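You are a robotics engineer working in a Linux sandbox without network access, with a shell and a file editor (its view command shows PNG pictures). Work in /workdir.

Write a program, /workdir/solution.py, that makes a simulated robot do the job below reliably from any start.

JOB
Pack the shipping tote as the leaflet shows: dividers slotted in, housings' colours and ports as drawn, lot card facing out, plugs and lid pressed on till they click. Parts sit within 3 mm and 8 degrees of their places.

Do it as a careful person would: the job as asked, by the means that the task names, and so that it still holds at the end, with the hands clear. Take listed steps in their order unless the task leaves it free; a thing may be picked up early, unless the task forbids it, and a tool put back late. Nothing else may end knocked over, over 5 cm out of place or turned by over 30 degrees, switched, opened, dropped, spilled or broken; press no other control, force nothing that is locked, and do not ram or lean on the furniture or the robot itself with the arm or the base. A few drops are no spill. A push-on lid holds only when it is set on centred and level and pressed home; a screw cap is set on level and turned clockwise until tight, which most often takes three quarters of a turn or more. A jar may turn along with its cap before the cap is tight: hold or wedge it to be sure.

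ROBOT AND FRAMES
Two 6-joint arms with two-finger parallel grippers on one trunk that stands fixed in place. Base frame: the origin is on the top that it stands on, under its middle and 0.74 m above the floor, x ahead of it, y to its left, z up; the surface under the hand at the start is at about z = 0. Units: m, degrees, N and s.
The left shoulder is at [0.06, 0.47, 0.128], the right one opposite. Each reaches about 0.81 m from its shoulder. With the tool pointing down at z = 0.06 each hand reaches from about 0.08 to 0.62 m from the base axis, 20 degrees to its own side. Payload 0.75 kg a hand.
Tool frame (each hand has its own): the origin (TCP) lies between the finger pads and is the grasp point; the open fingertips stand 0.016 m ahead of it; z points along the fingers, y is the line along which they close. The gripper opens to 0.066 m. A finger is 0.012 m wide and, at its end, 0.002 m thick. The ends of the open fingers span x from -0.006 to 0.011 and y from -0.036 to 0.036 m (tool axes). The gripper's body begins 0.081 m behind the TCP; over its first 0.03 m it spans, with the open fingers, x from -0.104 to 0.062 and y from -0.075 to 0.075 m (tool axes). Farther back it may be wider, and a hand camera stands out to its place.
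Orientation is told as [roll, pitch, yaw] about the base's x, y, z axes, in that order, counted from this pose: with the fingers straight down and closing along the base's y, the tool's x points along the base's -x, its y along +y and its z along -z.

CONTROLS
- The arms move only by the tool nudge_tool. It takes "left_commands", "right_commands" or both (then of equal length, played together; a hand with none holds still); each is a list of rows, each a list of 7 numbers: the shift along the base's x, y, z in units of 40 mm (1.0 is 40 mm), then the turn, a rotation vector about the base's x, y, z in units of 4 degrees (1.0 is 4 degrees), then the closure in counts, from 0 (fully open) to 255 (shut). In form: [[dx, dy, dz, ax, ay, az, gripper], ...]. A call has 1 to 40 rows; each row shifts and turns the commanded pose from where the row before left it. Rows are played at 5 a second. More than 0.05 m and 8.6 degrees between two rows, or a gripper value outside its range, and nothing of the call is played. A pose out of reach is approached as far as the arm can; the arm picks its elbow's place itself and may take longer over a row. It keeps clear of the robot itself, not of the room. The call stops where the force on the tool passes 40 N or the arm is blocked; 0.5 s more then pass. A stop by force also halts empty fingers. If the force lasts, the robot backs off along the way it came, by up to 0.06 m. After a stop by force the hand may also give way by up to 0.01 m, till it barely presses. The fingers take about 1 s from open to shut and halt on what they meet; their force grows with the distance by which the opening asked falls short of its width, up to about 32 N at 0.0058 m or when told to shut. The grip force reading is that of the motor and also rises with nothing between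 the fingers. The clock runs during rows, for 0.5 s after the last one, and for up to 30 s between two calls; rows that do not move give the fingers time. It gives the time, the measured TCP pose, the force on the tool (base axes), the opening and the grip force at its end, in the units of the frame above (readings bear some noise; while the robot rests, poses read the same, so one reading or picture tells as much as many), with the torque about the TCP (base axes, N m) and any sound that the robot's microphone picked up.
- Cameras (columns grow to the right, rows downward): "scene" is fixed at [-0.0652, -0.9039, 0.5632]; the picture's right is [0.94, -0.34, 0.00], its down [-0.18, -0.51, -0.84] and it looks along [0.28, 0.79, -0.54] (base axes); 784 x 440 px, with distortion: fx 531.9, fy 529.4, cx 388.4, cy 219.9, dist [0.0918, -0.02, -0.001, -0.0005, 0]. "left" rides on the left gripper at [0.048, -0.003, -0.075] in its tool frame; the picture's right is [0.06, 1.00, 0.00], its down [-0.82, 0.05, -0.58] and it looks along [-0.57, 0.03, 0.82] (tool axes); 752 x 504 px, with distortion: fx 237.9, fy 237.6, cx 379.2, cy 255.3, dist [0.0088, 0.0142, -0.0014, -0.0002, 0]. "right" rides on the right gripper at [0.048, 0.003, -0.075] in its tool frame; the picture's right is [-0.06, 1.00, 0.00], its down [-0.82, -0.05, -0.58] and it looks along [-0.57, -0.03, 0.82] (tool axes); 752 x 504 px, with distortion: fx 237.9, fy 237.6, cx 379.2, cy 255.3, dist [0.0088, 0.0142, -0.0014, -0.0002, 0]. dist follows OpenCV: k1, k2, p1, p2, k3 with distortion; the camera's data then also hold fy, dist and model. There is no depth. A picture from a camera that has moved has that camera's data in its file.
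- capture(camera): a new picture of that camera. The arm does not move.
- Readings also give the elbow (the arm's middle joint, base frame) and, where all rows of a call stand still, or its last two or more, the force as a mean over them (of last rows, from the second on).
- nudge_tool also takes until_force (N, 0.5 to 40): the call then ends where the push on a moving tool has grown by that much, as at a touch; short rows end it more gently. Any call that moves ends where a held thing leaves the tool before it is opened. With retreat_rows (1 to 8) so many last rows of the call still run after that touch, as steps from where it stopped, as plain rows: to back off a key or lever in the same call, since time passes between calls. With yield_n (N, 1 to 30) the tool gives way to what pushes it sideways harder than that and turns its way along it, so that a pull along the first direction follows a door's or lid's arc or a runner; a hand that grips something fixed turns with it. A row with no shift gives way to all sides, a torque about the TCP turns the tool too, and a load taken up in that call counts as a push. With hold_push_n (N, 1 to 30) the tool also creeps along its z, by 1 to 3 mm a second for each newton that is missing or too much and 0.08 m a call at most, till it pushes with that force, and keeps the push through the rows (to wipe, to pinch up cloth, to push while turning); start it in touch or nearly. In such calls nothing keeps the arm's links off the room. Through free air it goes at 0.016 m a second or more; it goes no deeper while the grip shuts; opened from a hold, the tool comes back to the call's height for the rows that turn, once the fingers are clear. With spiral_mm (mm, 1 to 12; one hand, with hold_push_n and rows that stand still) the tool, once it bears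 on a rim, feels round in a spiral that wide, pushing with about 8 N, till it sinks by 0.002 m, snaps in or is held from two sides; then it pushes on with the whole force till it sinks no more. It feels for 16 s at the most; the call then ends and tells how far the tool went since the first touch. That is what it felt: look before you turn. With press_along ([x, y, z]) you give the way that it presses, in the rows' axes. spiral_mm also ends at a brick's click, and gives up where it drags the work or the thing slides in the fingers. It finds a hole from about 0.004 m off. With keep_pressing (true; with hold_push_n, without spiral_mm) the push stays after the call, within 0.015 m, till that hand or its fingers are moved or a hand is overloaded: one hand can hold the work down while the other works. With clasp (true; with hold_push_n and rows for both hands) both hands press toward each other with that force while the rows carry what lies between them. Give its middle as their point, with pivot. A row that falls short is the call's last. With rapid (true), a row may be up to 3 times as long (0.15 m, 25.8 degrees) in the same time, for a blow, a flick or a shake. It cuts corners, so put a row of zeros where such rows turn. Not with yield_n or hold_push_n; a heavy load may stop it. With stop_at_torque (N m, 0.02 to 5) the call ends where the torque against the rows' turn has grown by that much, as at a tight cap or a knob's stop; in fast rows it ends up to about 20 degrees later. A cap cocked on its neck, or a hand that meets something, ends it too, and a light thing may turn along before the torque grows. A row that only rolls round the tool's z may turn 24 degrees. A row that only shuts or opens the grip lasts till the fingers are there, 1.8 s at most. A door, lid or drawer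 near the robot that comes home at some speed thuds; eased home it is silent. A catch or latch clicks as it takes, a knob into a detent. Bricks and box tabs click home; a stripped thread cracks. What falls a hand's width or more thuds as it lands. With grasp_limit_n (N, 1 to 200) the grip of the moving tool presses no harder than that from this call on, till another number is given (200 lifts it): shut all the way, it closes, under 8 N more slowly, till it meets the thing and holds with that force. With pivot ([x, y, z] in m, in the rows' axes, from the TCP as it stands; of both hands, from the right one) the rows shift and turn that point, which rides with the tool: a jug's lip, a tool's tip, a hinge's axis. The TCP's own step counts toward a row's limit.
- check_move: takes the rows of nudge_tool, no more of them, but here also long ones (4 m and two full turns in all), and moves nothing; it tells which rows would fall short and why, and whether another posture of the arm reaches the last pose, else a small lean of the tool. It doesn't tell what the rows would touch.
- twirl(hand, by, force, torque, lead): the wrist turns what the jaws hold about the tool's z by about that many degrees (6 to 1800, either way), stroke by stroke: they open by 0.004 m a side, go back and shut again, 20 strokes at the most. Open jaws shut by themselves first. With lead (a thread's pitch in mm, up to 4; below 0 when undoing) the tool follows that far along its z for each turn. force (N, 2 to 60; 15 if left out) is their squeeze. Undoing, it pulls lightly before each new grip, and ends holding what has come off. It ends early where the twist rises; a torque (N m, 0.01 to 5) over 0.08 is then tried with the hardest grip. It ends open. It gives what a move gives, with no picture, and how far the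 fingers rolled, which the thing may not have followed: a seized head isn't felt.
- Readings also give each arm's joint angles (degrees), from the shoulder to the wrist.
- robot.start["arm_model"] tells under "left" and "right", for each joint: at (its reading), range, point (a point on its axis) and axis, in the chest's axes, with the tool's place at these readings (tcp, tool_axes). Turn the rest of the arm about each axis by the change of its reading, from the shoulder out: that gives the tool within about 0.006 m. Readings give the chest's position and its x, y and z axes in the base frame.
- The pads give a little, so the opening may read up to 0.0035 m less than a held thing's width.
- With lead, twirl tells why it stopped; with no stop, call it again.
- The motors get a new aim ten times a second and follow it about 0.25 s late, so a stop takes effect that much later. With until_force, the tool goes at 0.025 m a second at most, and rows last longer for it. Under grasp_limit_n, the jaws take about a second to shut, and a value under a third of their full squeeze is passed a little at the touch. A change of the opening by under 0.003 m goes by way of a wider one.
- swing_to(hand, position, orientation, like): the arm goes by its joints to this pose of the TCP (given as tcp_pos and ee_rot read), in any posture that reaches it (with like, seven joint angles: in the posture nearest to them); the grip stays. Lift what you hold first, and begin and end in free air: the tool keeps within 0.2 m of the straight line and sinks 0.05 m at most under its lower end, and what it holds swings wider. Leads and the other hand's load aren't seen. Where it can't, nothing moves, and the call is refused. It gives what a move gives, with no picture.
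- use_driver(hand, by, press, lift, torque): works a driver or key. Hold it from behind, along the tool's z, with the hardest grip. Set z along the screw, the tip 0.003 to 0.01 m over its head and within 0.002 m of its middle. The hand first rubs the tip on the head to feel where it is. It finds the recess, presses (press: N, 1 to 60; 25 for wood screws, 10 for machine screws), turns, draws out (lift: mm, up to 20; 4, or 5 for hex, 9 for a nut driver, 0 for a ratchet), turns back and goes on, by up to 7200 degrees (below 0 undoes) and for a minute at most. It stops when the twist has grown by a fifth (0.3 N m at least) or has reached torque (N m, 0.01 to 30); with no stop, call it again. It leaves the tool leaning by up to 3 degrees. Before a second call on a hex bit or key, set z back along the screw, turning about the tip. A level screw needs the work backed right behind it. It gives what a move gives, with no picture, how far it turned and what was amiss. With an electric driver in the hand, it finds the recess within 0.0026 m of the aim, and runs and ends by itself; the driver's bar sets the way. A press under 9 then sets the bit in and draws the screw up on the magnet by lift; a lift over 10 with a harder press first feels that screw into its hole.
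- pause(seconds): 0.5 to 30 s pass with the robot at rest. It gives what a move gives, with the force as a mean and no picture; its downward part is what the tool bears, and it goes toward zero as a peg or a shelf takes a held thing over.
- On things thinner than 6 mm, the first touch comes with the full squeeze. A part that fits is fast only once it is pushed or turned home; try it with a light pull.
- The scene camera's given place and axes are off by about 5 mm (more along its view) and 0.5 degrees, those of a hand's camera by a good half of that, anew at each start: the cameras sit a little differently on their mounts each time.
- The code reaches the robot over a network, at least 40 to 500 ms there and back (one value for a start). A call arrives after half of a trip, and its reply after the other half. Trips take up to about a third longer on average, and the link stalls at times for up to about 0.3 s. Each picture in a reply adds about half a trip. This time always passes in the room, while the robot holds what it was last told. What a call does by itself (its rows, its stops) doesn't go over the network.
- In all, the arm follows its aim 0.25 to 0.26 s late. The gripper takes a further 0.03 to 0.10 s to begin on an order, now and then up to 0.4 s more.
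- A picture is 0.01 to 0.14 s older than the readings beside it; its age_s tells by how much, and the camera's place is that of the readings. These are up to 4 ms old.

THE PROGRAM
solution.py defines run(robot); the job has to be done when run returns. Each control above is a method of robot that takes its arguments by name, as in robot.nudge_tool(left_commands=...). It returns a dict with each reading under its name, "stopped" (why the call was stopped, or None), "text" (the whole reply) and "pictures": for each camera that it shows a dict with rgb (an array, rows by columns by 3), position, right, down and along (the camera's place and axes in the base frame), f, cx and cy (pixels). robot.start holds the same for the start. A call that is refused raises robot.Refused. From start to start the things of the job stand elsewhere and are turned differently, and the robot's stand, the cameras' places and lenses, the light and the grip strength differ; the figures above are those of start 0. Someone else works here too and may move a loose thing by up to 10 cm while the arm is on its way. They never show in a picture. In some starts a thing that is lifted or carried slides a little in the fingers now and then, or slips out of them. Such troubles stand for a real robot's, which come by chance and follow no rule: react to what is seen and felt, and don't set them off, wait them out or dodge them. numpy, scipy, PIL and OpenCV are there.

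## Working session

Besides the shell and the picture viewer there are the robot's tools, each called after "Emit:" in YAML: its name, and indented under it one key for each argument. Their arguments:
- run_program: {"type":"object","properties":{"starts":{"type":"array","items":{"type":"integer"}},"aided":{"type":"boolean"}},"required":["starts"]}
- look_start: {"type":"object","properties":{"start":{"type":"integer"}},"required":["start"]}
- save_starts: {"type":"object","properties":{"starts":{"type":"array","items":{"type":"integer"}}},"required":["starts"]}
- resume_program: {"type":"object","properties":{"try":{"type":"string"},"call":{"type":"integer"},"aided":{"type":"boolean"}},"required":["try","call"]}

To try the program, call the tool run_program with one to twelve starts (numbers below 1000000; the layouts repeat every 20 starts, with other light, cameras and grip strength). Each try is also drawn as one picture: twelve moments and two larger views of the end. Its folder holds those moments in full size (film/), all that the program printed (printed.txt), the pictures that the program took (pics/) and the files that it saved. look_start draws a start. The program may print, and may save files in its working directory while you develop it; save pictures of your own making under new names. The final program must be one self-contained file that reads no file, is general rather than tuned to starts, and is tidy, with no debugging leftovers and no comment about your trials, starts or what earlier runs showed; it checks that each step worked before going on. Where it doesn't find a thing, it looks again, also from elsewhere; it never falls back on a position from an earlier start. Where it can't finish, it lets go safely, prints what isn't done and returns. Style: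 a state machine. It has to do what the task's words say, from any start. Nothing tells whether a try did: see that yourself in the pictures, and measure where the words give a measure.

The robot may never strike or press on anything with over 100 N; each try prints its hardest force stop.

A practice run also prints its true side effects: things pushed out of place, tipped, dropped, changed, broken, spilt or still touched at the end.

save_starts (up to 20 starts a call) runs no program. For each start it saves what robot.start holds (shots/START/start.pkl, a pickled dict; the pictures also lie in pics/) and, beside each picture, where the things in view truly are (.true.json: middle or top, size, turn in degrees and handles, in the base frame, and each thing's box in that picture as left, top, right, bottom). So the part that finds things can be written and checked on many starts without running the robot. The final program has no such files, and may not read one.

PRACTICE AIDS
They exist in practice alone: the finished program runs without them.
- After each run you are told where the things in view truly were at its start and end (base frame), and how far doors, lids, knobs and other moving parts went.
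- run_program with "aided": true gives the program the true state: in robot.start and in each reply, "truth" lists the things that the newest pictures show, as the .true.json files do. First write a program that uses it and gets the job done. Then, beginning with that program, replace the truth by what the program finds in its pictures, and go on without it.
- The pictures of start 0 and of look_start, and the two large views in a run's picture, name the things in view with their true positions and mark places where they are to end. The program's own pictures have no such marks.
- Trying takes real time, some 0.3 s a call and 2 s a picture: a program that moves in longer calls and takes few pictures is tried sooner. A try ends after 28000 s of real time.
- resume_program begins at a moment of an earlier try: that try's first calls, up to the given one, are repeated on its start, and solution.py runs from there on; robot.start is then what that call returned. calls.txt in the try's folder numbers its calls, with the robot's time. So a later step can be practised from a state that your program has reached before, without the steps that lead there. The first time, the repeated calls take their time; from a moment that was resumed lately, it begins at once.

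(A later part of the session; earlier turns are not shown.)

View /workdir/v/m.png

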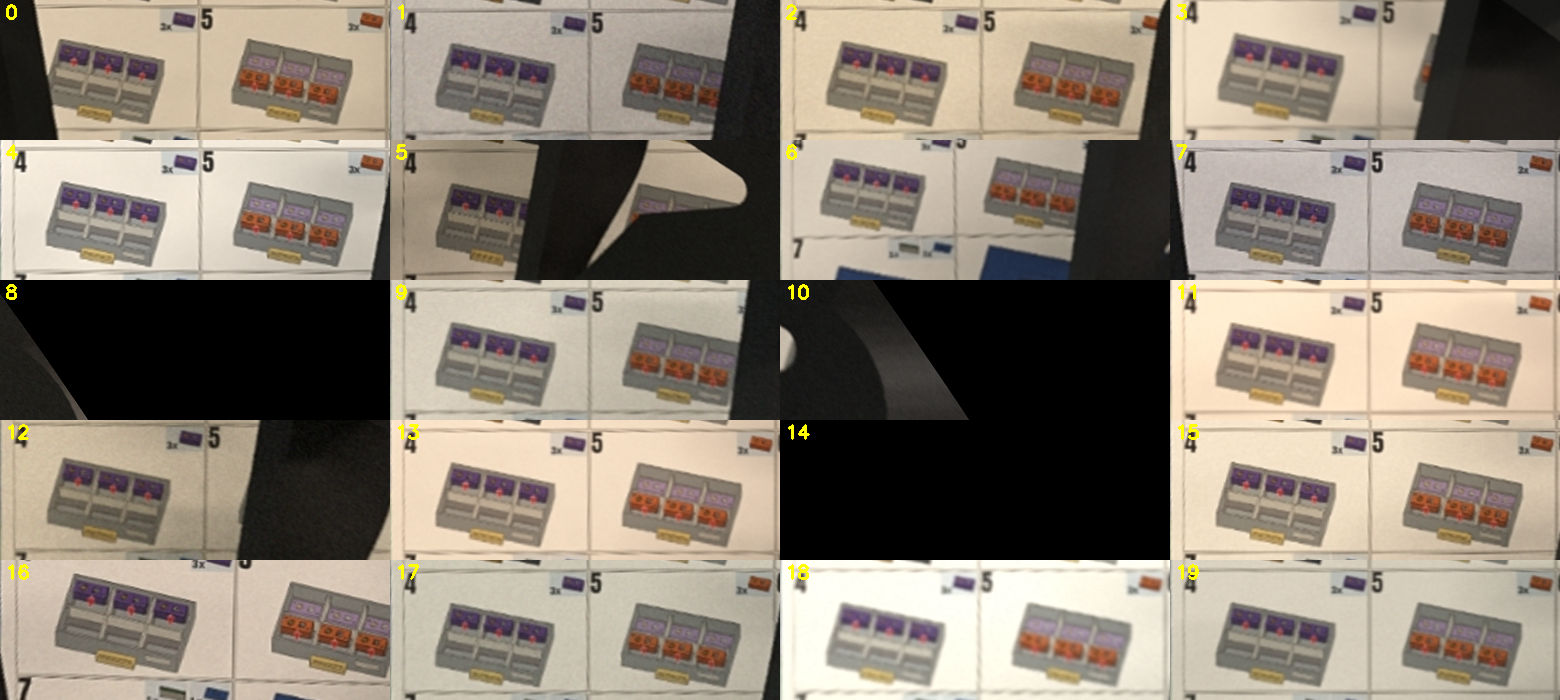

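```bash
cd /workdir/dev; rm -f ../v/m.png; cat >> vw.py <<'E'
def overlay(v,edges,pose,screens,im=None,s=1,g=.55):
    seen,outward=v._visible(edges,pose,screens)
    if im is None:
        im=gam(np.ascontiguousarray(v.rgb[:,:,::-1]),g);im[v.free==0]//=2;im=cv2.resize(im,None,fx=s,fy=s,interpolation=cv2.INTER_CUBIC)
    if len(seen)<2: return im
    at=seen['at'];px=v.project(apply(pose,at));n=unit(v.project(apply(pose,at+1e-5*seen['run']))-px)[:,::-1]*(1,-1)
    n*=np.sign(((v.project(apply(pose,at+1e-5*outward))-px)*n).sum(1))[:,None]
    gaps,found=v._match(seen,px,n,np.full(len(px),2.5))
    for p,g,f in zip(px,gaps,found):
        cv2.circle(im,tuple((((p+.5)*s-.5)*16).astype(int).tolist()),20,(0,0,255) if not f else (0,255,0) if abs(g)<1.1 else (0,255,255) if g>0 else (255,128,0),-1,cv2.LINE_AA,4)
    return im
E
cat > m8.py <<'E'
from vw import *
import t1
ims=[]
for s,idx in ((6,(21,24)),(13,(18,23))):
    cal,out=t1.process(s)
    for c in out:
        if c['i'] in idx: v=c['v'];v.rgb=c['rgb'];ims.append(overlay(v,TOTE.edges,cal.tote,own(TOTE))[:380])
mont(ims,2,'/workdir/v/m.png')
E
python3 m8.py
```

```text
6 left 0.99 96 [-0.02 -0.02  0.    0.05 -0.04  0.05]
6 right 0.94 91 [-0.03  0.    0.02 -0.05 -0.   -0.04]
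18:0.96/8.0/2.42 35:0.95/9.5/4.27 19:0.89/1.4/0.13 20:0.77/0.1/0.07 21:0.92/0.4/0.11 22:0.89/0.2/0.11 23:0.76/0.2/0.14 24:0.88/0.4/0.08 25:0.86/0.2/0.24 26:0.78/0.3/0.04 27:0.81/0.2/0.19 28:0.74/0.2/0.04 29:0.82/0.3/0.07 30:0.77/0.4/0.10 31:0.90/0.3/0.08 32:0.94/0.1/0.07 33:0.85/0.3/0.05 34:0.92/0.3/0.05 35:0.95/0.5/0.09 36:0.87/1.3/0.48 37:0.71/2.2/0.25 38:0.91/0.2/0.07 39:0.71/0.8/0.17 40:0.76/0.5/0.10 41:0.79/0.6/0.14 42:0.85/0.6/0.11 43:0.71/1.3/0.13 44:0.73/0.3/0.05 45:0.84/0.5/0.19 46:0.81/0.4/0.14 47:0.94/0.2/0.03 48:0.94/1.1/0.14 49:0.98/1.2/0.17 52:0.85/0.7/0.08 53:BAD1.00 54:0.98/0.7/0.13 55:1.00/0.8/0.13 56:0.91/0.4/0.09 58:0.95/0.6/0.13 60:0.97/0.7/0.18 10:0.90/0.6/0.03 11:0.94/0.6/0.08 13:0.87/0.4/0.01 14:0.90/0.2/0.11 15:0.92/0.9/0.22 16:0.88/0.5/0.10 17:0.78/0.9/0.18
[ 3.43  1.48  0.    0.    0.   -0.59]
13 left 1.0 97 [-0.02 -0.02 -0.01  0.09 -0.02  0.04]
13 right 0.94 91 [-0.06  0.02  0.17  0.03  0.01  0.02]
18:0.79/6.7/3.27 35:0.84/4.7/1.45 19:0.77/2.4/0.57 20:0.76/2.1/0.24 21:0.67/0.4/0.09 22:0.75/0.4/0.12 23:0.76/2.1/0.37 24:0.77/0.9/0.16 25:0.86/1.0/0.20 26:0.86/0.3/0.07 27:0.78/0.8/0.17 28:0.88/0.3/0.08 29:0.91/0.4/0.18 30:0.88/0.1/0.03 31:0.69/0.4/0.12 32:0.71/0.2/0.07 33:0.75/0.5/0.12 34:0.73/0.7/0.12 35:0.84/0.2/0.07 36:0.94/1.1/0.10 37:0.82/1.0/0.37 38:0.91/0.4/0.05 39:0.72/0.7/0.04 40:0.87/0.3/0.07 41:0.89/0.2/0.03 42:0.89/0.8/0.02 43:0.85/0.2/0.08 44:0.87/0.3/0.14 45:0.87/0.5/0.06 46:0.82/0.5/0.07 47:0.84/0.1/0.10 48:0.83/0.1/0.03 49:0.84/0.2/0.04 50:0.96/0.4/0.05 51:0.79/0.4/0.03 53:0.98/0.3/0.22 54:0.88/0.6/0.15 55:BAD1.00 56:0.89/0.7/0.16 10:0.89/0.2/0.03 11:0.81/0.5/0.08 13:0.87/0.6/0.40 14:0.86/0.4/0.12 16:0.86/0.2/0.06
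[ 0.87 -1.41  0.    0.    0.   -0.69]
```

View /workdir/v/m.png

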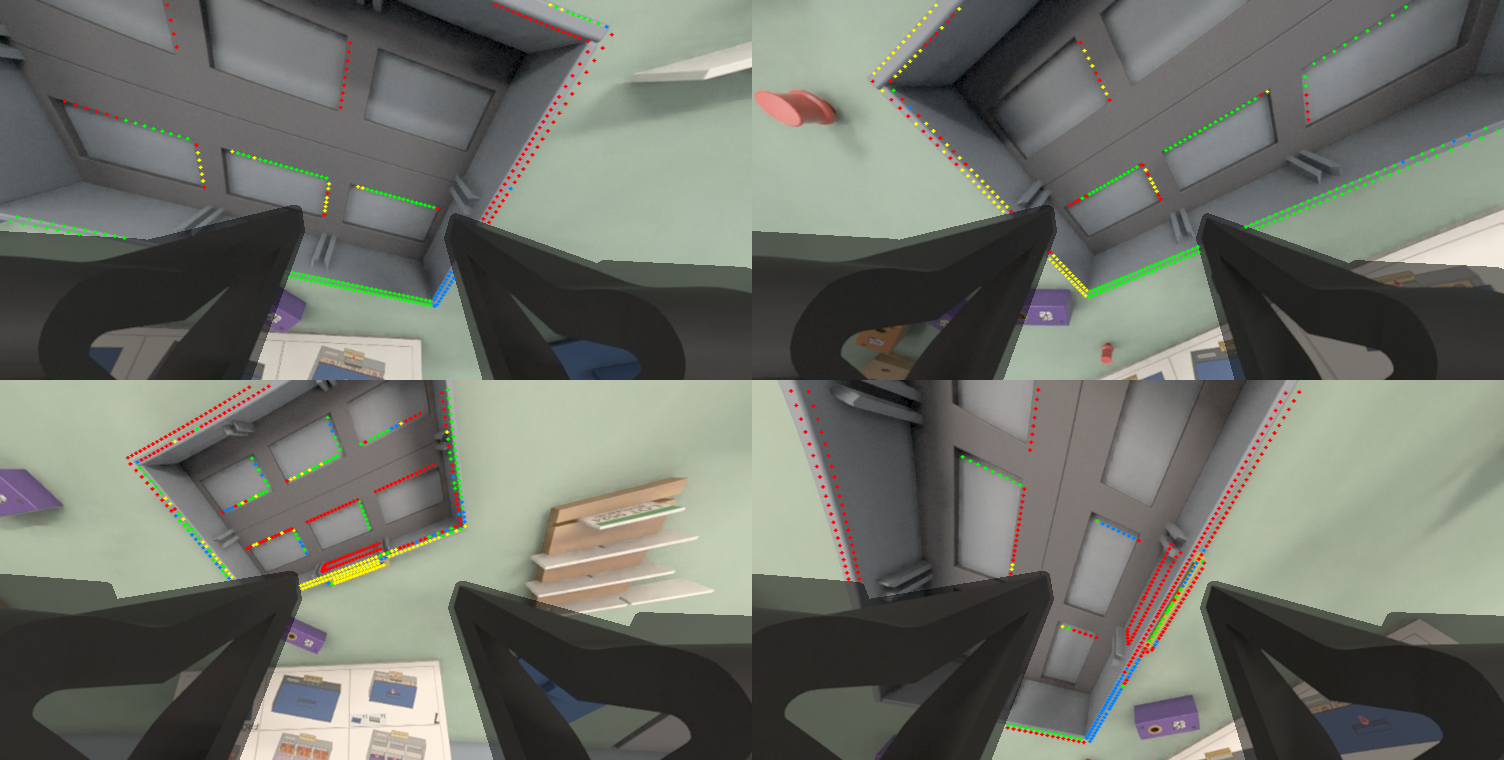

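```bash
cd /workdir; rm -f v/m.png; python3 - <<'E'
import re
p='src/20_shapes.py';s=open(p).read()
s=s.replace('''    edges = [body.edges(NEUTRAL), holder.edges(YELLOW),''','''    holder_edges = holder.edges(YELLOW)
    edges = [body.edges(NEUTRAL), holder_edges[holder_edges["at"][:, 1] < -0.07],''')
open(p,'w').write(s)
p='dev/t1.py';s=open(p).read()
s=s.replace("c['i']=i;","c['i']=i;c['tote']=cal.tote.copy();").replace("print(' '.join(rep));","").replace("def process(s):","def process(s,print=lambda *a:0):")
open(p,'w').write(s)
E
python3 build.py -; cd dev; sed -i "s/TOTE.edges,cal.tote/TOTE.edges,c['tote']/; s/(21,24)/(20,39)/; s/(18,23)/(21,31)/" m8.py; python3 m8.py
```

```text
(no output)
```

View /workdir/v/m.png

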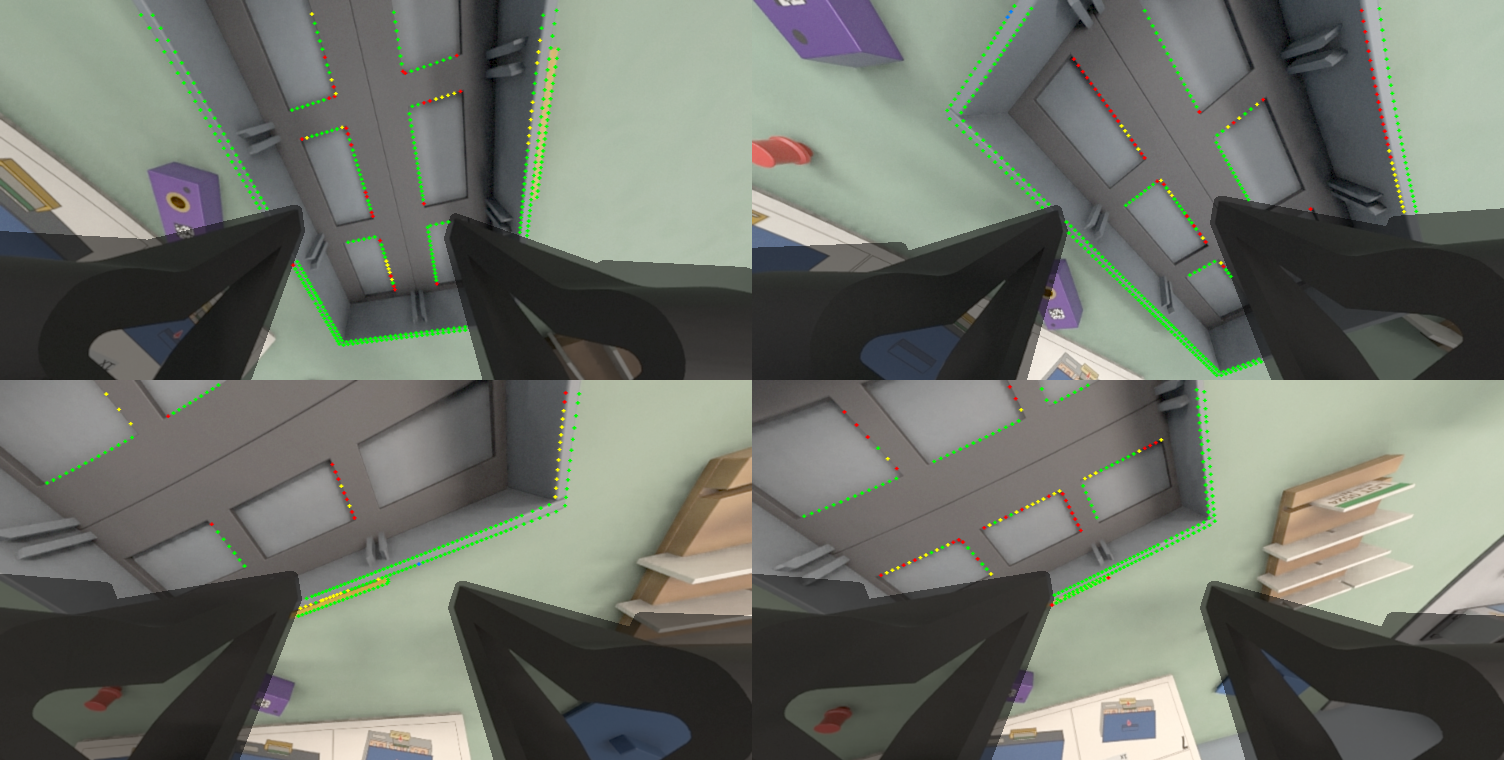

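```bash
cd /workdir/dev; cat > m9.py <<'E'
from vw import *
import t1
G={}
def add(n,a,b,side,l,painted=True): G.setdefault(n,[]).append(line(np.array(a)*MM,np.array(b)*MM,UP,np.array(side,float),lighter=l,painted=True))
for s in (1,-1):
    add('rimin_y',(-105,64.2*s,50),(105,64.2*s,50),(0,s,0),-1);add('rimin_x',(112.2*s,-58,50),(112.2*s,58,50),(s,0,0),-1)
    for x in (-76,0,76):
        add('pock_yo',(x-25,47.5*s,9),(x+25,47.5*s,9),(0,s,0),1);add('pock_yi',(x-25,18.5*s,9),(x+25,18.5*s,9),(0,-s,0),1)
        for y in (33,-33): add('pock_x%d'%(x*s),(x+30.5*s,y-10,9),(x+30.5*s,y+10,9),(s,0,0),1)
D={}
for s in (6,8,13,1):
    cal,out=t1.process(s)
    for c in out[2:]:
        if s==1 and c['h']=='right': continue
        v=c['v'];f=v.fit(TOTE.body.edges(NEUTRAL),c['tote'],spread(.4,.15),own(TOTE),reach=3)
        if not f.good(.8,60): continue
        eye=apply(inverse(f.pose),v.eye)
        for n,Ls in G.items():
            for L in Ls:
                far=(L['at'][0]-eye)@L['face'][0,1]>0;L=L.copy()
                if far and 'pock' in n: L['at'][:,2]=.004
                seen,o=v._visible(L,f.pose,own(TOTE))
                if len(seen)<5: continue
                at=seen['at'];px=v.project(apply(f.pose,at));nn=unit(v.project(apply(f.pose,at+1e-5*seen['run']))-px)[:,::-1]*(1,-1)
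                r=((v.project(apply(f.pose,at+1e-3*o))-px)*nn).sum(1);nn*=np.sign(r)[:,None]
                g,ok=v._match(seen,px,nn,np.full(len(px),6.))
                if ok.mean()>.7 and abs(r).mean()>.9: D.setdefault((n,far and 'pock' in n),[]).append((np.median((g/abs(r))[ok]),((at-eye)@o[0]/(eye-at)[:,2]).mean()))
for k,d in sorted(D.items()):
    d=np.array(d);A=np.c_[np.ones(len(d)),d[:,1]];w=np.ones(len(d))
    for _ in range(8): x=np.linalg.lstsq(A*w[:,None],d[:,0]*w,rcond=None)[0];e=d[:,0]-A@x;w=1/np.sqrt(1+(e/.2)**2)
    print(k,len(d),'out %.2f dz %.2f  mad %.2f'%(x[0],x[1],np.median(abs(e))),'bins',[round(float(np.median(d[(d[:,1]>a)&(d[:,1]<=b),0])),2) for a,b in zip((-2,-.8,-.5,-.2,0,.2,.5,.8),(-.8,-.5,-.2,0,.2,.5,.8,2)) if ((d[:,1]>a)&(d[:,1]<=b)).sum()>2])
E
python3 m9.py
```

```text
('pock_x-76', np.False_) 177 out -0.08 dz -0.32  mad 0.17 bins [0.03, 0.11, 0.14, -0.5]
('pock_x-76', True) 96 out -0.17 dz 1.22  mad 0.16 bins [-0.07, 0.6]
('pock_x0', np.False_) 118 out -0.14 dz -0.67  mad 0.23 bins [-0.02, -0.19]
('pock_x0', True) 167 out -0.04 dz 1.39  mad 0.10 bins [0.01, 0.5, 0.77]
('pock_x76', True) 178 out 0.53 dz 0.35  mad 0.09 bins [0.68, 0.64, 0.73, 0.85]
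('pock_yi', np.False_) 367 out -0.03 dz -0.21  mad 0.19 bins [-0.01, -0.07]
('pock_yi', True) 107 out -0.09 dz 1.37  mad 0.11 bins [-0.04, 0.33]
('pock_yo', np.False_) 28 out 0.13 dz -0.89  mad 0.12 bins [0.64, 0.22]
('pock_yo', True) 393 out 0.16 dz 1.16  mad 0.09 bins [0.28, 0.58, 0.77]
('rimin_x', False) 127 out 0.24 dz -0.23  mad 0.16 bins [0.33, 0.14, 0.31, 0.02, 0.03]
('rimin_y', False) 172 out 0.15 dz -0.03  mad 0.21 bins [0.34, 0.0, 0.1, 0.14, 0.11, 0.26]
```

```bash
cd /workdir/dev; rm -f ../v/m.png; cat > m8.py <<'E'
from vw import *
import t1
ims=[]
cal,out=t1.process(13)
def cl(im): return cv2.cvtColor(cv2.createCLAHE(3,(2,2)).apply(cv2.cvtColor(im,cv2.COLOR_BGR2GRAY)),cv2.COLOR_GRAY2BGR)
for c in out:
    if c['i'] in (23,22,25,20):
        v=c['v'];v.rgb=c['rgb'];e=apply(inverse(c['tote']),v.eye)*1e3
        x,y=min(((x,y) for x in (-76,0,76) for y in (-33,33)),key=lambda p:length(v.project(apply(c['tote'],np.r_[p,9]*MM))-(376,90)))
        print(c['i'],e,x,y)
        ims.append(grid(cl(ortho(v,c['tote'],(x-48,y-36,9),(1,0,0),(0,1,0),640,480,.15)),(x-48)*MM,(y-36)*MM,1,1,1.5e-4,10))
mont(ims,2,'/workdir/v/m.png')
E
python3 m8.py
```

```text
20 [-31.99  15.45 165.12] 0 -33
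22 [-27.5  17.4 163.9] 0 -33
23 [ 55.97 -24.04 156.41] 76 -33
25 [ 55.8  -28.21 158.28] 76 -33
```

View /workdir/v/m.png

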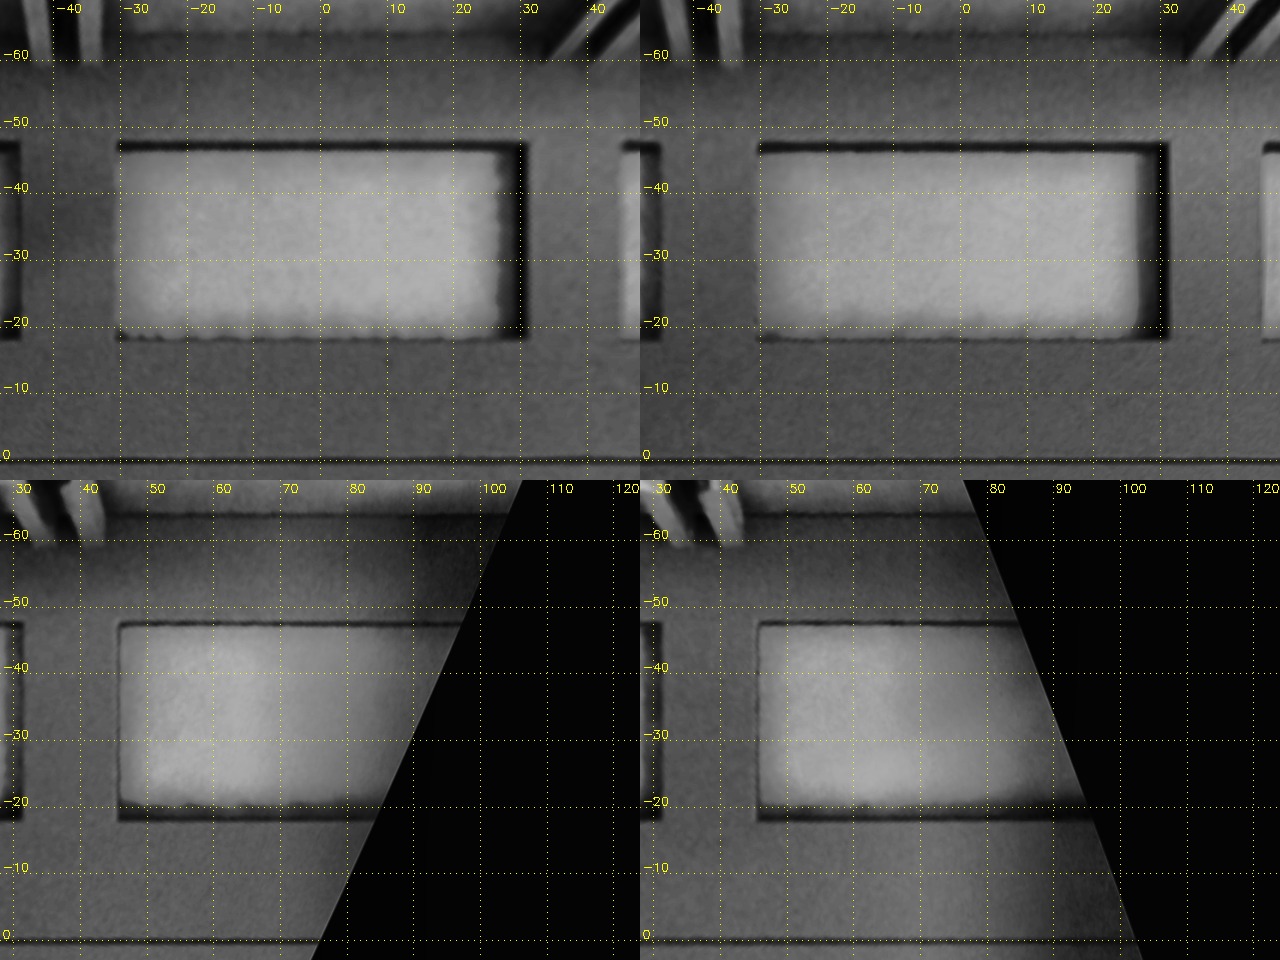

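```bash
cd /workdir/dev; cat > k1.py <<'E'
from vw import *
from kin import SH,pread
for run in ('005_start0','005_start6','005_start13','006_start1'):
    L=pickle.load(open(f'/workdir/runs/{run}/log.pkl','rb'))
    for h in SH:
        O=[];T=[];Q=[]
        for l in L:
            if l[0]=='move' and l[1]==h:
                r=l[3];q=backward(SH[h],pread(h,r));o=backward(SH[h],l[2])-q
                if r['stopped'] or abs(o).max()>4*DEG: break
                O.append(o);Q.append(q);T.append(jacobian(SH[h],q).T@np.r_[r[h+'_wrist_force'],r[h+'_wrist_torque']])
        if len(O)<8: continue
        O=np.array(O);T=np.array(T);Q=np.array(Q);D=np.diff(Q,axis=0)
        print(run,h,len(O),'K',np.array([np.polyfit(O[:,j],T[:,j],1)[0] for j in range(6)]),'r',np.array([np.corrcoef(O[:,j],T[:,j])[0,1] for j in range(6)]))
        for sg in (1,-1): print('   ',np.array([np.median(O[1:,j][sg*D[:,j]>1*DEG]) for j in range(6)])/DEG,np.array([np.std(O[1:,j][sg*D[:,j]>1*DEG]) for j in range(6)])/DEG,'T',np.array([np.median(T[1:,j][sg*D[:,j]>1*DEG]) for j in range(6)]))
print([l for l in L if l[0]=='move'][3][3]['text'])
E
python3 k1.py 2>/dev/null
```

```text
005_start0 left 40 K [ -0.79   1.43 -17.78   1.16   0.61  -0.63] r [-0.04  0.1  -0.36  0.15  0.03 -0.38]
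    [-0.29  0.98  0.85  0.27 -0.92 -0.54] [0.48 0.72 0.86 0.74 1.34 0.79] T [-0.06  0.29 -0.96  0.06  0.53 -0.  ]
    [-0.41 -0.05  0.02  0.07 -1.83 -0.72] [0.51 0.88 1.13 0.51 1.25 0.71] T [ 0.02 -0.03  0.96 -0.02 -0.63  0.01]
005_start0 right 31 K [ -7.79   1.91 -21.6    1.73  -0.25  -0.31] r [-0.33  0.09 -0.34  0.21 -0.01 -0.11]
    [-0.08  0.6  -0.28  0.76  0.06 -0.15] [0.51 0.66 0.41 0.83 0.92 0.47] T [-0.04  0.09 -0.72  0.04  0.58  0.  ]
    [-0.42 -1.18 -0.71  0.5  -0.31 -0.04] [0.37 0.6  1.06 0.09 0.58 0.6 ] T [-0.01 -0.    0.96  0.04 -0.51  0.01]
005_start6 left 40 K [ -4.48   2.51 -16.39   1.29   1.62  -0.71] r [-0.15  0.13 -0.37  0.11  0.07 -0.31]
    [-0.17  0.66  0.5   0.21 -0.22 -0.73] [0.37 0.53 0.86 0.42 1.18 0.55] T [-0.08  0.33 -0.79  0.04  0.42  0.  ]
    [-0.2  -0.38 -0.31 -0.08 -0.89 -0.59] [0.42 0.7  1.08 0.42 1.13 0.54] T [-0.03 -0.05  0.93 -0.18 -0.45  0.  ]
005_start6 right 34 K [ -0.42   0.69 -38.58   0.06   4.29  -0.51] r [-0.01  0.04 -0.55  0.01  0.08 -0.18]
    [ 0.01  0.71  0.15  0.33 -0.11 -0.09] [0.35 0.57 0.48 0.69 0.66 0.46] T [-0.08  0.11 -0.86 -0.    0.71 -0.01]
    [-0.29 -1.23 -0.89  0.18 -0.64 -0.  ] [0.33 0.65 0.63 0.1  0.66 0.56] T [-0.04 -0.07  1.17 -0.03 -0.55  0.01]
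005_start13 left 40 K [  1.43   4.22 -21.04  -0.76   2.26  -0.14] r [ 0.06  0.22 -0.43 -0.09  0.08 -0.09]
    [-0.17  0.85  0.61  0.08 -0.59 -0.47] [0.36 0.57 0.82 0.5  1.23 0.52] T [ 0.06  0.33 -0.83  0.03  0.65 -0.  ]
    [-0.37 -0.47 -0.46 -0.15 -1.24 -0.48] [0.41 0.66 1.05 0.62 1.15 0.61] T [ 0.05  0.02  1.02  0.08 -0.61  0.  ]
005_start13 right 30 K [  0.32   4.38 -45.31  -0.22  11.31   1.16] r [ 0.01  0.19 -0.52 -0.02  0.16  0.29]
    [0.09 0.37 0.13 0.56 0.14 0.1 ] [0.33 0.5  0.38 0.54 0.68 0.32] T [-0.04  0.17 -0.97  0.    0.89 -0.02]
    [-0.12 -1.41 -0.82  0.18 -0.34  0.06] [0.23 0.45 0.74 0.11 0.56 0.38] T [ 0.1  -0.17  1.13 -0.1  -0.71  0.01]
```

```bash
cd /workdir/dev; cat > k2.py <<'E'
from vw import *
from kin import SH,pread
L=pickle.load(open(f'/workdir/runs/005_start13/log.pkl','rb'));h='left';q0=backward(SH[h],pread(h,L[0][1]));n=0
for l in L:
    if l[0]=='move' and l[1]==h:
        r=l[3];q=backward(SH[h],pread(h,r));o=backward(SH[h],l[2])-q
        print(np.round((q-q0)/DEG).astype(int),o/DEG,r['time_s']);q0=q;n+=1
        if n==30: print(r['text']);break
E
python3 k2.py; head -c 1500 ../runs/006_start1/solution.py
```

```text
[ 29 -45  68 -10  -7  26] [-0.2  -0.48  1.19  0.69 -0.35  0.63] 3.4
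[0 0 0 0 0 0] [-0.21 -0.38  0.94  0.78 -0.5   0.45] 4.8
[0 0 0 0 0 0] [-0.21 -0.37  0.93  0.74 -0.64  0.43] 6.1
[0 0 0 0 0 0] [-0.22 -0.39  0.95  0.63 -0.82  0.48] 7.4
[0 0 0 0 0 0] [-0.24 -0.32  0.88  0.67 -0.67  0.47] 8.6
[0 0 0 0 0 0] [-0.21 -0.3   0.88  0.59 -0.73  0.48] 10.5
[-30 -21  25  10 -22 -27] [-0.31  0.37  0.87  0.25 -1.03 -0.32] 19.2
[ 20  19 -19   0   0  20] [-0.18  1.04 -0.52  0.28 -0.05 -0.19] 21.0
[ 20   9 -11  -1   3  20] [-0.5   0.69 -0.22  0.8  -0.34 -0.47] 23.1
[ 2 -8 18 -1 -8 47] [-0.75 -1.22  1.77  1.31 -2.1  -0.6 ] 24.9
[ 2 -9 16  0 -7 47] [-0.44 -1.01  2.    0.87 -3.25 -0.46] 26.9
[ -3  22 -17   0  -5  -3] [-0.53  0.15  0.71  0.79 -3.04 -0.69] 28.6
[ -5  -9  14   0  -6 -58] [-0.83 -0.25  0.84  1.21 -1.83 -1.62] 30.6
[ -8  -9  12   1  -4 -61] [-0.72  0.87 -0.02  0.4  -0.92 -1.2 ] 32.8
[ 0  0  0 -1  1 45] [-0.86  0.97  0.02  1.13 -1.47 -1.37] 34.7
[ 0  0  0  0  1 45] [-1.04  0.85  0.37  1.51 -2.27 -1.51] 36.7
[ 0  0 -1  1  1 44] [-0.83  0.53  0.94  0.92 -3.26 -0.85] 38.5
[-1  0  0  1  0 44] [-0.19  0.09  1.26 -0.17 -3.55  0.06] 40.5
[-13   4 -12  -1   7 -67] [-0.94  0.49  0.57  1.2  -2.42 -1.59] 42.6
[-11   8 -17   0   8 -66] [-0.69  0.88 -0.39  1.11 -0.7  -1.1 ] 44.5
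[ -9  13 -25   1  12 -63] [ 0.11  0.88 -0.69 -0.17  0.12 -0.2 ] 46.7
[  5  -1  24   1 -22 -56] [ 0.52 -0.13  0.1  -1.16 -1.12  0.72] 49.2
[ -5  14 -24   0   9  -5] [ 0.52  0.85 -0.85 -1.3  -0.59  0.55] 50.7
[ 6 -7 13 -1 -6 65] [ 0.21 -0.25 -0.67 -0.21  0.22  0.36] 53.1
[ -5  17 -31   0  13  -5] [ 0.17  1.15 -1.69 -0.22  0.54 -0.02] 54.6
[  2 -13  24  -1 -10  47] [-0.15 -0.73 -0.28  0.76 -0.55 -0.33] 56.7
[ -4  20 -38   0  16  -4] [-0.23  1.44 -2.51  0.73  0.8  -0.39] 58.2
[  1 -20  38   0 -16  46] [-0.27 -1.15  0.52  1.16 -1.37 -0.62] 60.2
[ -4  21 -40   0  17  -4] [-0.42  0.23 -0.14  1.18 -0.9  -0.63] 61.7
[  1 -25  46   0 -19  46] [-0.36 -1.49  1.41  1.23 -2.68 -0.6 ] 63.8
time_s: 63.8
left_tcp_pos: [0.2423, 0.0443, 0.0831]
left_ee_rot: [-3.0, -0.1, -134.9]
left_wrist_force: [1.5, -4.2, 0.1]
left_wrist_torque: [0.06, 0.04, 0.0]
left_width: 0.0661
left_grip_force: 0.2
left_joint angles: [66.3, 26.3, 0.0, 80.9, 1.2, 75.7, -69.0]
left_elbow: [0.1351, 0.3001, 0.3709]
right_tcp_pos: [0.3001, -0.4204, 0.2504]
right_ee_rot: [0.2, 20.0, 0.0]
right_wrist_force: [0.0, -0.2, -0.8]
right_wrist_torque: [0.03, 0.02, 0.03]
right_width: 0.0655
right_grip_force: 0.0
right_joint angles: [9.0, -8.9, 0.0, 98.0, 3.5, 110.6, 9.7]
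right_elbow: [0.072, -0.468, 0.4339]
left joints allow a turn about the tool's z of: [100.0, -240.0]
chest position: [0.0001, 0.0, 0.128]
chest axes: [[1.0, 0.0, 0.0], [0.0, 1.0, 0.0], [0.0, 0.0, 1.0]]
import sys; sys.path.insert(0,'/workdir/dev')
from kin import *
def run(robot):
    g=Rig(robot);h='left';rng=np.random.default_rng(0);out=[]
    g.go('right',[0.3,-0.42,0.25],[0,0,0])
    p0=np.array([0.28,0.04,0.12])
    g.go(h,p0,[0,0,0]); g.hold(h,3)
    band=np.radians([.3,1.0,.5,.45,.5,.3])
    def rec(tag): out.append((tag,g.cmd[h],pread(h,g.r),g.r))
    for tag,amp,n,rep in [('none',0,1,1),('a1.5n8',1.5,8,1),('a2.5n12',2.5,12,1),('a1.5n8r2',1.5,8,2),('a4n20',4,20,1),('a1.5n16r2',1.5,16,2)]:
        for i in range(14):
            q=ik(h,T(DOWN,p0+rng.normal(size=3)*.003))
            Ms=[fk(h,q+band*amp*(1-k/n)*(-1)**k) for k in range(n) for _ in range(rep)]+[fk(h,q)]
            g.path(h,Ms);rec(tag)
    for tag,dz,n,m in [('d1',.001,1,20),('d3',.003,1,10),('d3n3',.003,3,10),('d8n2',.008,2,4),('d8n8',.008,8,4)]:
        for rep in range(2):
            g.go(h,p0+[0,0,.04],[0,0,0]);p=p0+[0,0,.015];g.go(h,p,[0,0,0]);rec(tag)
            for k in range(m):
                g.path(h,[T(DOWN,p-[0,0,dz*(i+1)/n]) for i in range(n)]);p=p-[0,0,dz];rec(tag)
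    import pickle;pickle.dump(out,open('out.pkl','wb'))
```

```bash
cd /workdir; cat > src/50_arm.py <<'E'

# ---------------------------------------------------------------------- arms

SHOULDERS = {"left": np.array([0.06, 0.47, 0.128]), "right": np.array([0.06, -0.47, 0.128])}
WIDEST = 0.066


class Trouble(Exception):
    """A move or a check went wrong, so the step has to be taken up anew."""


def camera_pose(picture):
    return frame(np.c_[picture["right"], picture["down"], picture["along"]], picture["position"])


class Arm:
    """Moves one arm by its joints and makes up for their friction.

    A joint stays put until its command is PLAY ahead of it; its slack, from -1 to 1,
    tells how much of that play is taken up, and on which side.
    """
    LOW = np.array([-170, -100, 21, -150, 8, -172]) * DEG
    HIGH = np.array([170, 68, 172, 150, 123, 172]) * DEG
    PLAY = np.array([0.17, 0.85, 0.35, 0.27, 0.3, 0.2]) * DEG
    SAG = np.array([0, 0, 0.5, 0, 0, 0]) * DEG

    def __init__(self, robot, name, calibration):
        self.robot, self.name, self.calibration = robot, name, calibration
        self.shoulder = SHOULDERS[name]
        self.clicks = 0
        self._read(robot.start)
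        self.aim = self.q - self.SAG
        self.asked_opening = WIDEST
        picture = robot.start["pictures"][name]
        self.mount = inverse(forward(self.shoulder, self.q)) @ camera_pose(picture)
        self.held = None

    def _read(self, reply):
        angles = Rotation.from_euler("xyz", reply[f"{self.name}_ee_rot"], degrees=True)
        pose = frame(angles.as_matrix(), reply[f"{self.name}_tcp_pos"]) @ DOWNWARD
        self.q = backward(self.shoulder, pose)
        self.opening = reply[f"{self.name}_width"]
        self.force = np.array(reply[f"{self.name}_wrist_force"])
        self.clicks += "click" in reply.get("text", "").lower()

    @property
    def tool(self):
        return self.calibration.tool(self.name, self.q)

    def posture(self, pose):
        return self.calibration.posture(self.name, pose)

    def allows(self, q):
        return bool((q > self.LOW).all() and (q < self.HIGH).all())

    def _play(self, aims, **options):
        """Takes the command through these postures; tells why it stopped, if it did."""
        closure = float(np.clip(255 * (1 - self.asked_opening / WIDEST), 0, 255))
        rows = []
        for aim in aims:
            step = difference(forward(self.shoulder, aim), forward(self.shoulder, self.aim))
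            count = int(max(length(step[:3]) / 0.049, length(step[3:]) / (8.5 * DEG))) + 1
            rows += [np.r_[step[:3] / 0.04 / count, step[3:] / (4 * DEG) / count,
                           closure].tolist()] * count
            self.aim = aim
        for first in range(0, len(rows), 40):
            commands = {f"{self.name}_commands": rows[first:first + 40]}
            try:
                reply = self.robot.nudge_tool(**commands, **options)
            except self.robot.Refused as refusal:
                self.aim = self.q - self.SAG
                raise Trouble(f"the {self.name} arm refused a move: {refusal}") from refusal
            self._read(reply)
            if reply["stopped"]:
                self.aim = self.q - self.SAG
                return reply["stopped"]
        return None

    def _paced(self, postures, speed):
        """A posture for each row along a way, slower at its ends."""
        way = np.vstack([self.q] + [np.linspace(a, b, 5)[1:]
                                    for a, b in zip([self.q] + postures, postures)])
        poses = [forward(self.shoulder, q) for q in way]
        steps = np.array([difference(b, a) for a, b in zip(poses, poses[1:])])
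        rows = np.maximum(length(steps[:, :3]) * 5 / speed, length(steps[:, 3:]) / (7.5 * DEG))
        done = np.r_[0, np.cumsum(rows + 1e-9)]
        shares = np.cumsum([0.4] + [1] * int(done[-1] + 0.2) + [0.4])
        return np.array([np.interp(shares / shares[-1] * done[-1], done, joint)
                         for joint in way.T]).T

    def follow(self, postures, speed=0.2):
        """Moves freely through postures, given as the joints are to read."""
        slack = np.clip((self.aim + self.SAG - self.q) / self.PLAY, -1, 1)
        start, last, aims = self.q, self.q, []
        for q in self._paced(list(postures), speed):
            slack = np.where(abs(q - last) > 1e-6, np.sign(q - last), slack)
            aims.append(q - self.SAG + slack * self.PLAY)
            last = q
        stopped = self._play(aims + aims[-1:])
        if stopped:
            raise Trouble(f"the {self.name} arm was stopped: {stopped}")
        stuck = (self.q - start) * slack < 0.04 * DEG
        slack[stuck] = np.clip((self.aim + self.SAG - self.q) / self.PLAY, -1, 1)[stuck]
        if length(self.q - last) > 4 * DEG:
            raise Trouble(f"the {self.name} arm fell short")
        self.aim = self.q - self.SAG + slack * self.PLAY

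    def line(self, start, goal):
        """Postures along the straight way between two poses."""
        step = difference(goal, start)
        shares = np.linspace(0, 1, int(length(step[:3]) / 0.02) + 2)[1:]
        return [np.clip(self.posture(shift(*step[:3] * s) @ turned_about(
            start, start[:3, 3], step[3:] * s)), self.LOW, self.HIGH) for s in shares]

    def move(self, goal, speed=0.1):
        self.follow(self.line(self.tool, goal), speed)

    def miss(self, goal, point):
        """How far a point of the tool has yet to go, and the tool to turn."""
        return difference(goal @ shift(*point), self.tool @ shift(*point))

    def _nudged(self, goal, point, height):
        """A posture that brings a point of the tool to its goal, if need be by a slight lean.

        The heavy joints move in jerks, so they stay as they are while the wrist can
        make up for them and the point is within that height of its goal.
        """
        miss = self.miss(goal, point)
        wrist = self.miss(goal, (0, 0, -HAND))
        out = unit(self.tool[:2, 3] - self.shoulder[:2])
        stretch = abs(wrist[:2] @ out) > 3 * MM
        swing = abs(wrist[:2] @ (-out[1], out[0])) > 3 * MM
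        free = np.array([swing, stretch or abs(miss[2]) > height, stretch, True, True, True])
        weights = np.array([1, 1, free[1], 0.01, 0.01, 0.2])
        rates = jacobian(self.shoulder, backward(self.shoulder, self.tool), point)[:, free]
        q = self.q.copy()
        q[free] += np.linalg.lstsq(weights[:, None] * rates, weights * miss, rcond=None)[0]
        return np.clip(np.where(abs(q - self.q) > 0.035 * DEG, q, self.q), self.LOW, self.HIGH)

    def settle(self, goal, point=(0, 0, 0), across=0.6 * MM, height=1.2 * MM, twist=DEG, tries=6):
        """Works a point of the tool to its goal, within these tolerances."""
        for _ in range(tries):
            miss = self.miss(goal, point)
            if (length(miss[:2]) < across and abs(miss[2]) < height and abs(miss[5]) < twist
                    and length(miss[3:5]) < 1.5 * DEG):
                return
            self.follow([self._nudged(goal, point, height)], 0.025)

    def grip(self, opening):
        self.asked_opening = opening
        self._play([self.aim] * 2)

E
python3 - <<'E'
p='/workdir/src/40_calibration.py';s=open(p).read()
a=s.index('    def tool(self');b=s.index('    def _slopes')
s=s[:a]+'''    def _parts(self, name, q, errors=None):
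        """The true pose of an arm's foot, its joints' offsets and the seat of its hand."""
        e = self.errors[self.slots[name]] if errors is None else errors
        upper, fore = np.sin(q[1] + ELBOW_OFFSET), np.sin(q[1] + q[2])
        sag = [0, e[6] * (0.6 * upper + 0.4 * fore - 0.7), e[7] * (fore - 1), 0, 0, 0]
        foot, seat = motion([e[8:14], e[14:20]])
        return shift(*self.shoulders[name]) @ foot, e[:6] + sag + e[20:], seat

    def tool(self, name, q, errors=None):
        """Where the tool truly is at these joint readings."""
        foot, offsets, seat = self._parts(name, q, errors)
        return foot @ forward((0, 0, 0), q + offsets) @ seat

    def posture(self, name, pose):
        """What the joints read when the tool truly is at this pose."""
        foot, offsets, seat = self._parts(name, backward(self.shoulders[name], pose))
        return backward(np.zeros(3), inverse(foot) @ pose @ inverse(seat)) - offsets

'''+s[b:]
open(p,'w').write(s)
p='/workdir/src/20_shapes.py';s=open(p).read()
a=s.index('    edges += [Block((x - 30.5');b=s.index('    floor = ')
s=s[:a]+s[b:]
s=s.replace('(-112.2, 112.2), (-64.2, 64.2)','(-112.4, 112.4), (-64.35, 64.35)').replace('(-64, 64), (0, 4))','(-64, 64), (0, 9))').replace('PORT_X = -0.012','PORT_X = -0.013').replace('4.25, lighter','4.4, lighter')
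s=s.replace("return (enter < leave) & (enter > 0) & (enter < 1)","return (enter < leave) & (enter > 0) & (enter < 1) | (self.distance(points) < -0.6 * MM)")
open(p,'w').write(s)
E
cat > dev/x1.py <<'E'
import sys,pickle,time; sys.path.insert(0,'/workdir/dev')
from data import tpose
U=np.array([1e3,1e3,1e3,57.3,57.3,57.3]);LOG=[];VIEWS={}
_pl=Arm._play
def _play(self,aims,**o):
    q0,a0=self.q,self.aim;r=_pl(self,aims,**o);LOG.append((self.name,q0,a0,aims[-1],self.q,self.force));return r
Arm._play=_play
def vp(subject,az,el,d): return shift(*subject)@turn_z(az*DEG)@turn_y((el-90)*DEG)@shift(z=d)@turn_y(11*DEG)@DOWNWARD@shift(-.048,0,.075)
def run(robot):
    cal=Calibration(SHOULDERS);L,R=arms=[Arm(robot,n,cal) for n in SHOULDERS];TR={}
    def look(a,tag=None,first=False):
        r=robot.capture(camera=a.name);pic=r['pictures'][a.name];TR['t']=r['truth'];cal.arm_moved(a.name,a.q);v=View(pic,a.tool@a.mount)
        for H in finger_hulls(a.opening): v.cover(apply(a.tool,H))
        if tag is None:
            sl,d=cal.tote_doubt(a.name,a.q);st=v.search(TOTE.body,NEUTRAL,cal.tote,d,rim=.012) if first else None
            f=v.fit(TOTE.edges,cal.tote,d,[(None,b) for b in TOTE.solids],start=st);print(a.name,round(f.share,2),f.count,as_step(inverse(cal.tote)@f.pose)*U)
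            if f.good(.7,40): cal.learn(sl,d,f)
            v.pose=a.tool@a.mount
        else: VIEWS[tag]=(pic,v.pose,L.tool,R.tool,L.opening,R.opening)
        return v
    def go(a,p): a.follow([a.posture(p)]);LOG.append(('miss',a.miss(p,(0,0,0))))
    T=robot.start['truth']
    try:
        for a in arms:
            go(a,standing(.33,a.shoulder[1]*.7,0,.2)@turn_y(25*DEG)@DOWNWARD)
            r=robot.capture(camera=a.name);T=T+r['truth'];A=adjoint(a.mount);f=View(r['pictures'][a.name],np.eye(4)).fit(finger_edges(a.opening),inverse(a.mount),A@spread(2.5,.2)@A.T,reach=25);a.mount=inverse(f.pose)
        cal.tote=tpose([t for t in T if t['name']=='shipping tote'][0],.009);cal.tote_may_have_moved(10,3);c=cal.tote[:3,3]+(0,0,.04)
        for a in arms:
            az=np.arctan2(*(c-a.shoulder)[1::-1])/DEG
            for k,(da,el,d) in enumerate([(0,70,.28),(0,65,.19),(50,80,.24),(-40,80,.2)]):
                p=vp(c,az+da*np.sign(a.shoulder[1]),el,d)
                if a.allows(a.posture(p)): go(a,p);look(a,first=k==0)
            go(a,standing(.33,a.shoulder[1]*.7,0,.2)@DOWNWARD)
        t=min((t for t in T if t['name']=='port plug'),key=lambda t:length(np.array(t['centre'][:2])-(.3,-.25)));P=standing(*t['centre'][:2],0,t['foot_top_z'][0])
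        G=shift(z=.0115)@DOWNWARD@shift(*-FINGERTIP);R.asked_opening=.04
        go(R,raised(P@G,.1));R.move(raised(P@G,.035));v=look(R,'plug0')
        px=min(v.blobs(RED,30),key=lambda b:length(v.locate(b.mean(0),.015)[0]-P[:3,3]));P[:2,3]=v.locate(px.mean(0),P[2,3]+.0145)[0,:2]
        R.move(P@G,.05);print('miss',R.miss(P@G,(0,0,0))*U);n=len(LOG);R.settle(P@G);print(len(LOG)-n,'miss',R.miss(P@G,(0,0,0))*U);look(R,'plug1');R.grip(0);print(R.opening)
        R.move(raised(P@G,.1));look(R,'plug2')
        S=standing(.3,-.06,0,.15)@DOWNWARD;go(R,S);look(R,'plug3');c=apply(R.tool,FINGERTIP)
        for tag,az,el,d in [('side',-90,5,.2),('side2',-90,0,.14),('far',-70,20,.3)]:
            p=vp(c,az,el,d);print(L.posture(p)/DEG);go(L,p);look(L,tag)
        go(R,standing(.3,-.06,90*DEG,.15)@DOWNWARD@turn_z(np.pi*.99));c=apply(R.tool,FINGERTIP)
        for tag,az,el,d in [('front',-90,0,.2),('front2',-90,-3,.14),('far2',-70,20,.3)]:
            p=vp(c,az,el,d);go(L,p);look(L,tag)
        go(L,standing(.33,.35,0,.2)@DOWNWARD);go(R,standing(.3,-.35,0,.2)@DOWNWARD)
        rng=np.random.default_rng(0)
        for k in range(8):
            p=cal.tote@standing(rng.uniform(-.05,.05),rng.uniform(-.03,.03),0,.09);p=standing(*p[:2,3],rng.uniform(-2.5,1),.09)@DOWNWARD
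            go(L,raised(p,.045));L.move(p,.06);m=L.miss(p,(0,0,.03))*U;n=len(LOG);L.settle(p,(0,0,.03),.25*MM,2*MM,.4*DEG,10);print(m,len(LOG)-n,L.miss(p,(0,0,.03))*U)
            p=raised(p,-.006);L.follow([L._nudged(p,(0,0,.03),0)],.012);print('   down',L.miss(p,(0,0,.03))*U)
    finally: pickle.dump((LOG,VIEWS),open('out.pkl','wb'))
E
python3 build.py dev/x1.py
```

```text
(no output)
```

Emit:
run_program:
  starts: [6]
  aided: true

```text
start 6: the program crashed; ended at 140 s after 91 calls; force stops 0; side effects: st plug4 is still touched; picture: runs/007_start6/film.png
truly, at the start (base frame, m): shipping tote middle [0.268, 0.027, 0.025], turned -102.0 degrees; long divider middle [0.217, 0.311, 0.021], turned -76.0 degrees; short divider middle [0.184, 0.303, 0.021], turned -76.0 degrees; short divider middle [0.151, 0.294, 0.021], turned -76.0 degrees; lot card middle [0.118, 0.286, 0.025], turned -76.0 degrees; valve housing middle [0.417, -0.008, 0.011], turned 47.0 degrees; valve housing middle [0.265, -0.252, 0.011], turned -11.0 degrees; valve housing middle [0.323, -0.181, 0.011], turned 48.0 degrees; valve housing middle [0.242, -0.32, 0.011], turned -82.0 degrees; valve housing middle [0.099, -0.096, 0.011], turned 60.0 degrees; valve housing middle [0.078, -0.184, 0.011], turned -138.0 degrees; port plug middle [0.292, -0.541, 0.011], turned -174.0 degrees; port plug middle [0.422, -0.186, 0.011], turned 43.0 degrees; port plug middle [0.519, -0.313, 0.011], turned -13.0 degrees; port plug middle [0.15, -0.14, 0.011], turned 2.0 degrees; port plug middle [0.323, -0.351, 0.011], turned -30.0 degrees
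truly, at the end (base frame, m): shipping tote middle [0.268, 0.027, 0.025], turned -102.0 degrees; long divider middle [0.217, 0.311, 0.021], turned -76.0 degrees; short divider middle [0.184, 0.303, 0.021], turned -76.0 degrees; short divider middle [0.151, 0.294, 0.021], turned -76.0 degrees; lot card middle [0.118, 0.286, 0.025], turned -76.0 degrees; valve housing middle [0.417, -0.008, 0.011], turned 47.0 degrees; valve housing middle [0.265, -0.252, 0.011], turned -11.0 degrees; valve housing middle [0.323, -0.181, 0.011], turned 48.0 degrees; valve housing middle [0.242, -0.32, 0.011], turned -82.0 degrees; valve housing middle [0.099, -0.096, 0.011], turned 60.0 degrees; valve housing middle [0.078, -0.184, 0.011], turned -138.0 degrees; port plug middle [0.292, -0.541, 0.011], turned -174.0 degrees; port plug middle [0.422, -0.186, 0.011], turned 43.0 degrees; port plug middle [0.519, -0.313, 0.011], turned -13.0 degrees; port plug middle [0.15, -0.14, 0.011], turned 2.0 degrees; port plug middle [0.297, -0.342, 0.186], turned -30.0 degrees
left 0.57 200 [-6.59 -4.83 12.74 -0.63 -6.79 -0.26]
left 0.75 230 [-1.13 -2.59 -3.32 -1.63  1.44 -0.2 ]
left 0.98 351 [-9.64 -1.65  0.39 -0.29  1.31 -0.26]
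left 0.94 258 [-5.55  1.21 -0.58  0.02  0.51 -0.1 ]
right 0.91 336 [-23.14  -9.42   4.4   -0.58   2.82   3.02]
right 0.94 243 [-0.67  0.57 -0.2   0.05 -0.09 -0.02]
right 0.96 231 [-1.64  0.76  0.73  0.07  0.14  0.05]
miss [-1.14 -0.93  0.56  0.09  0.09 -0.23]
6 miss [-2.4   0.75 -2.55  0.51  0.52 -0.11]
0.0122
[ -43.32    8.61  122.18 -109.36   50.63  133.25]
[ -49.33   17.81  114.71 -121.71   50.74  141.19]
[-59.3  -22.44 131.09 -35.59  18.15  39.97]
[-1.29 -0.26  1.26  0.43  0.41 -0.01] 10 [ 0.7  -0.84  0.82 -0.79 -0.2   0.37]
   down [-1.24  0.75 -4.29 -0.49  0.33 -0.12]
[-0.33  1.46  0.52  0.3   0.09 -0.16] 10 [-0.17 -0.61 -0.84  0.2  -0.1  -0.06]
   down [ 0.69  0.88  0.9   0.07 -0.58  0.04]
[ 1.49  1.46 -0.14  0.35 -0.13 -0.21] 10 [-1.39 -1.33 -1.65 -0.33  0.83  0.24]
   down [ 1.67  2.05  0.99 -0.03  0.   -0.19]
Traceback (most recent call last):
  File "solution.py", line 839, in run
    go(L,raised(p,.045));L.move(p,.06);m=L.miss(p,(0,0,.03))*U;n=len(LOG);L.settle(p,(0,0,.03),.25*MM,2*MM,.4*DEG,10);print(m,len(LOG)-n,L.miss(p,(0,0,.03))*U)
    ~~^^^^^^^^^^^^^^^^^^
  File "solution.py", line 810, in go
    def go(a,p): a.follow([a.posture(p)]);LOG.append(('miss',a.miss(p,(0,0,0))))
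                 ~~~~~~~~^^^^^^^^^^^^^^^^
  File "solution.py", line 741, in follow
    raise Trouble(f"the {self.name} arm fell short")
<run_path>.Trouble: the left arm fell short
```

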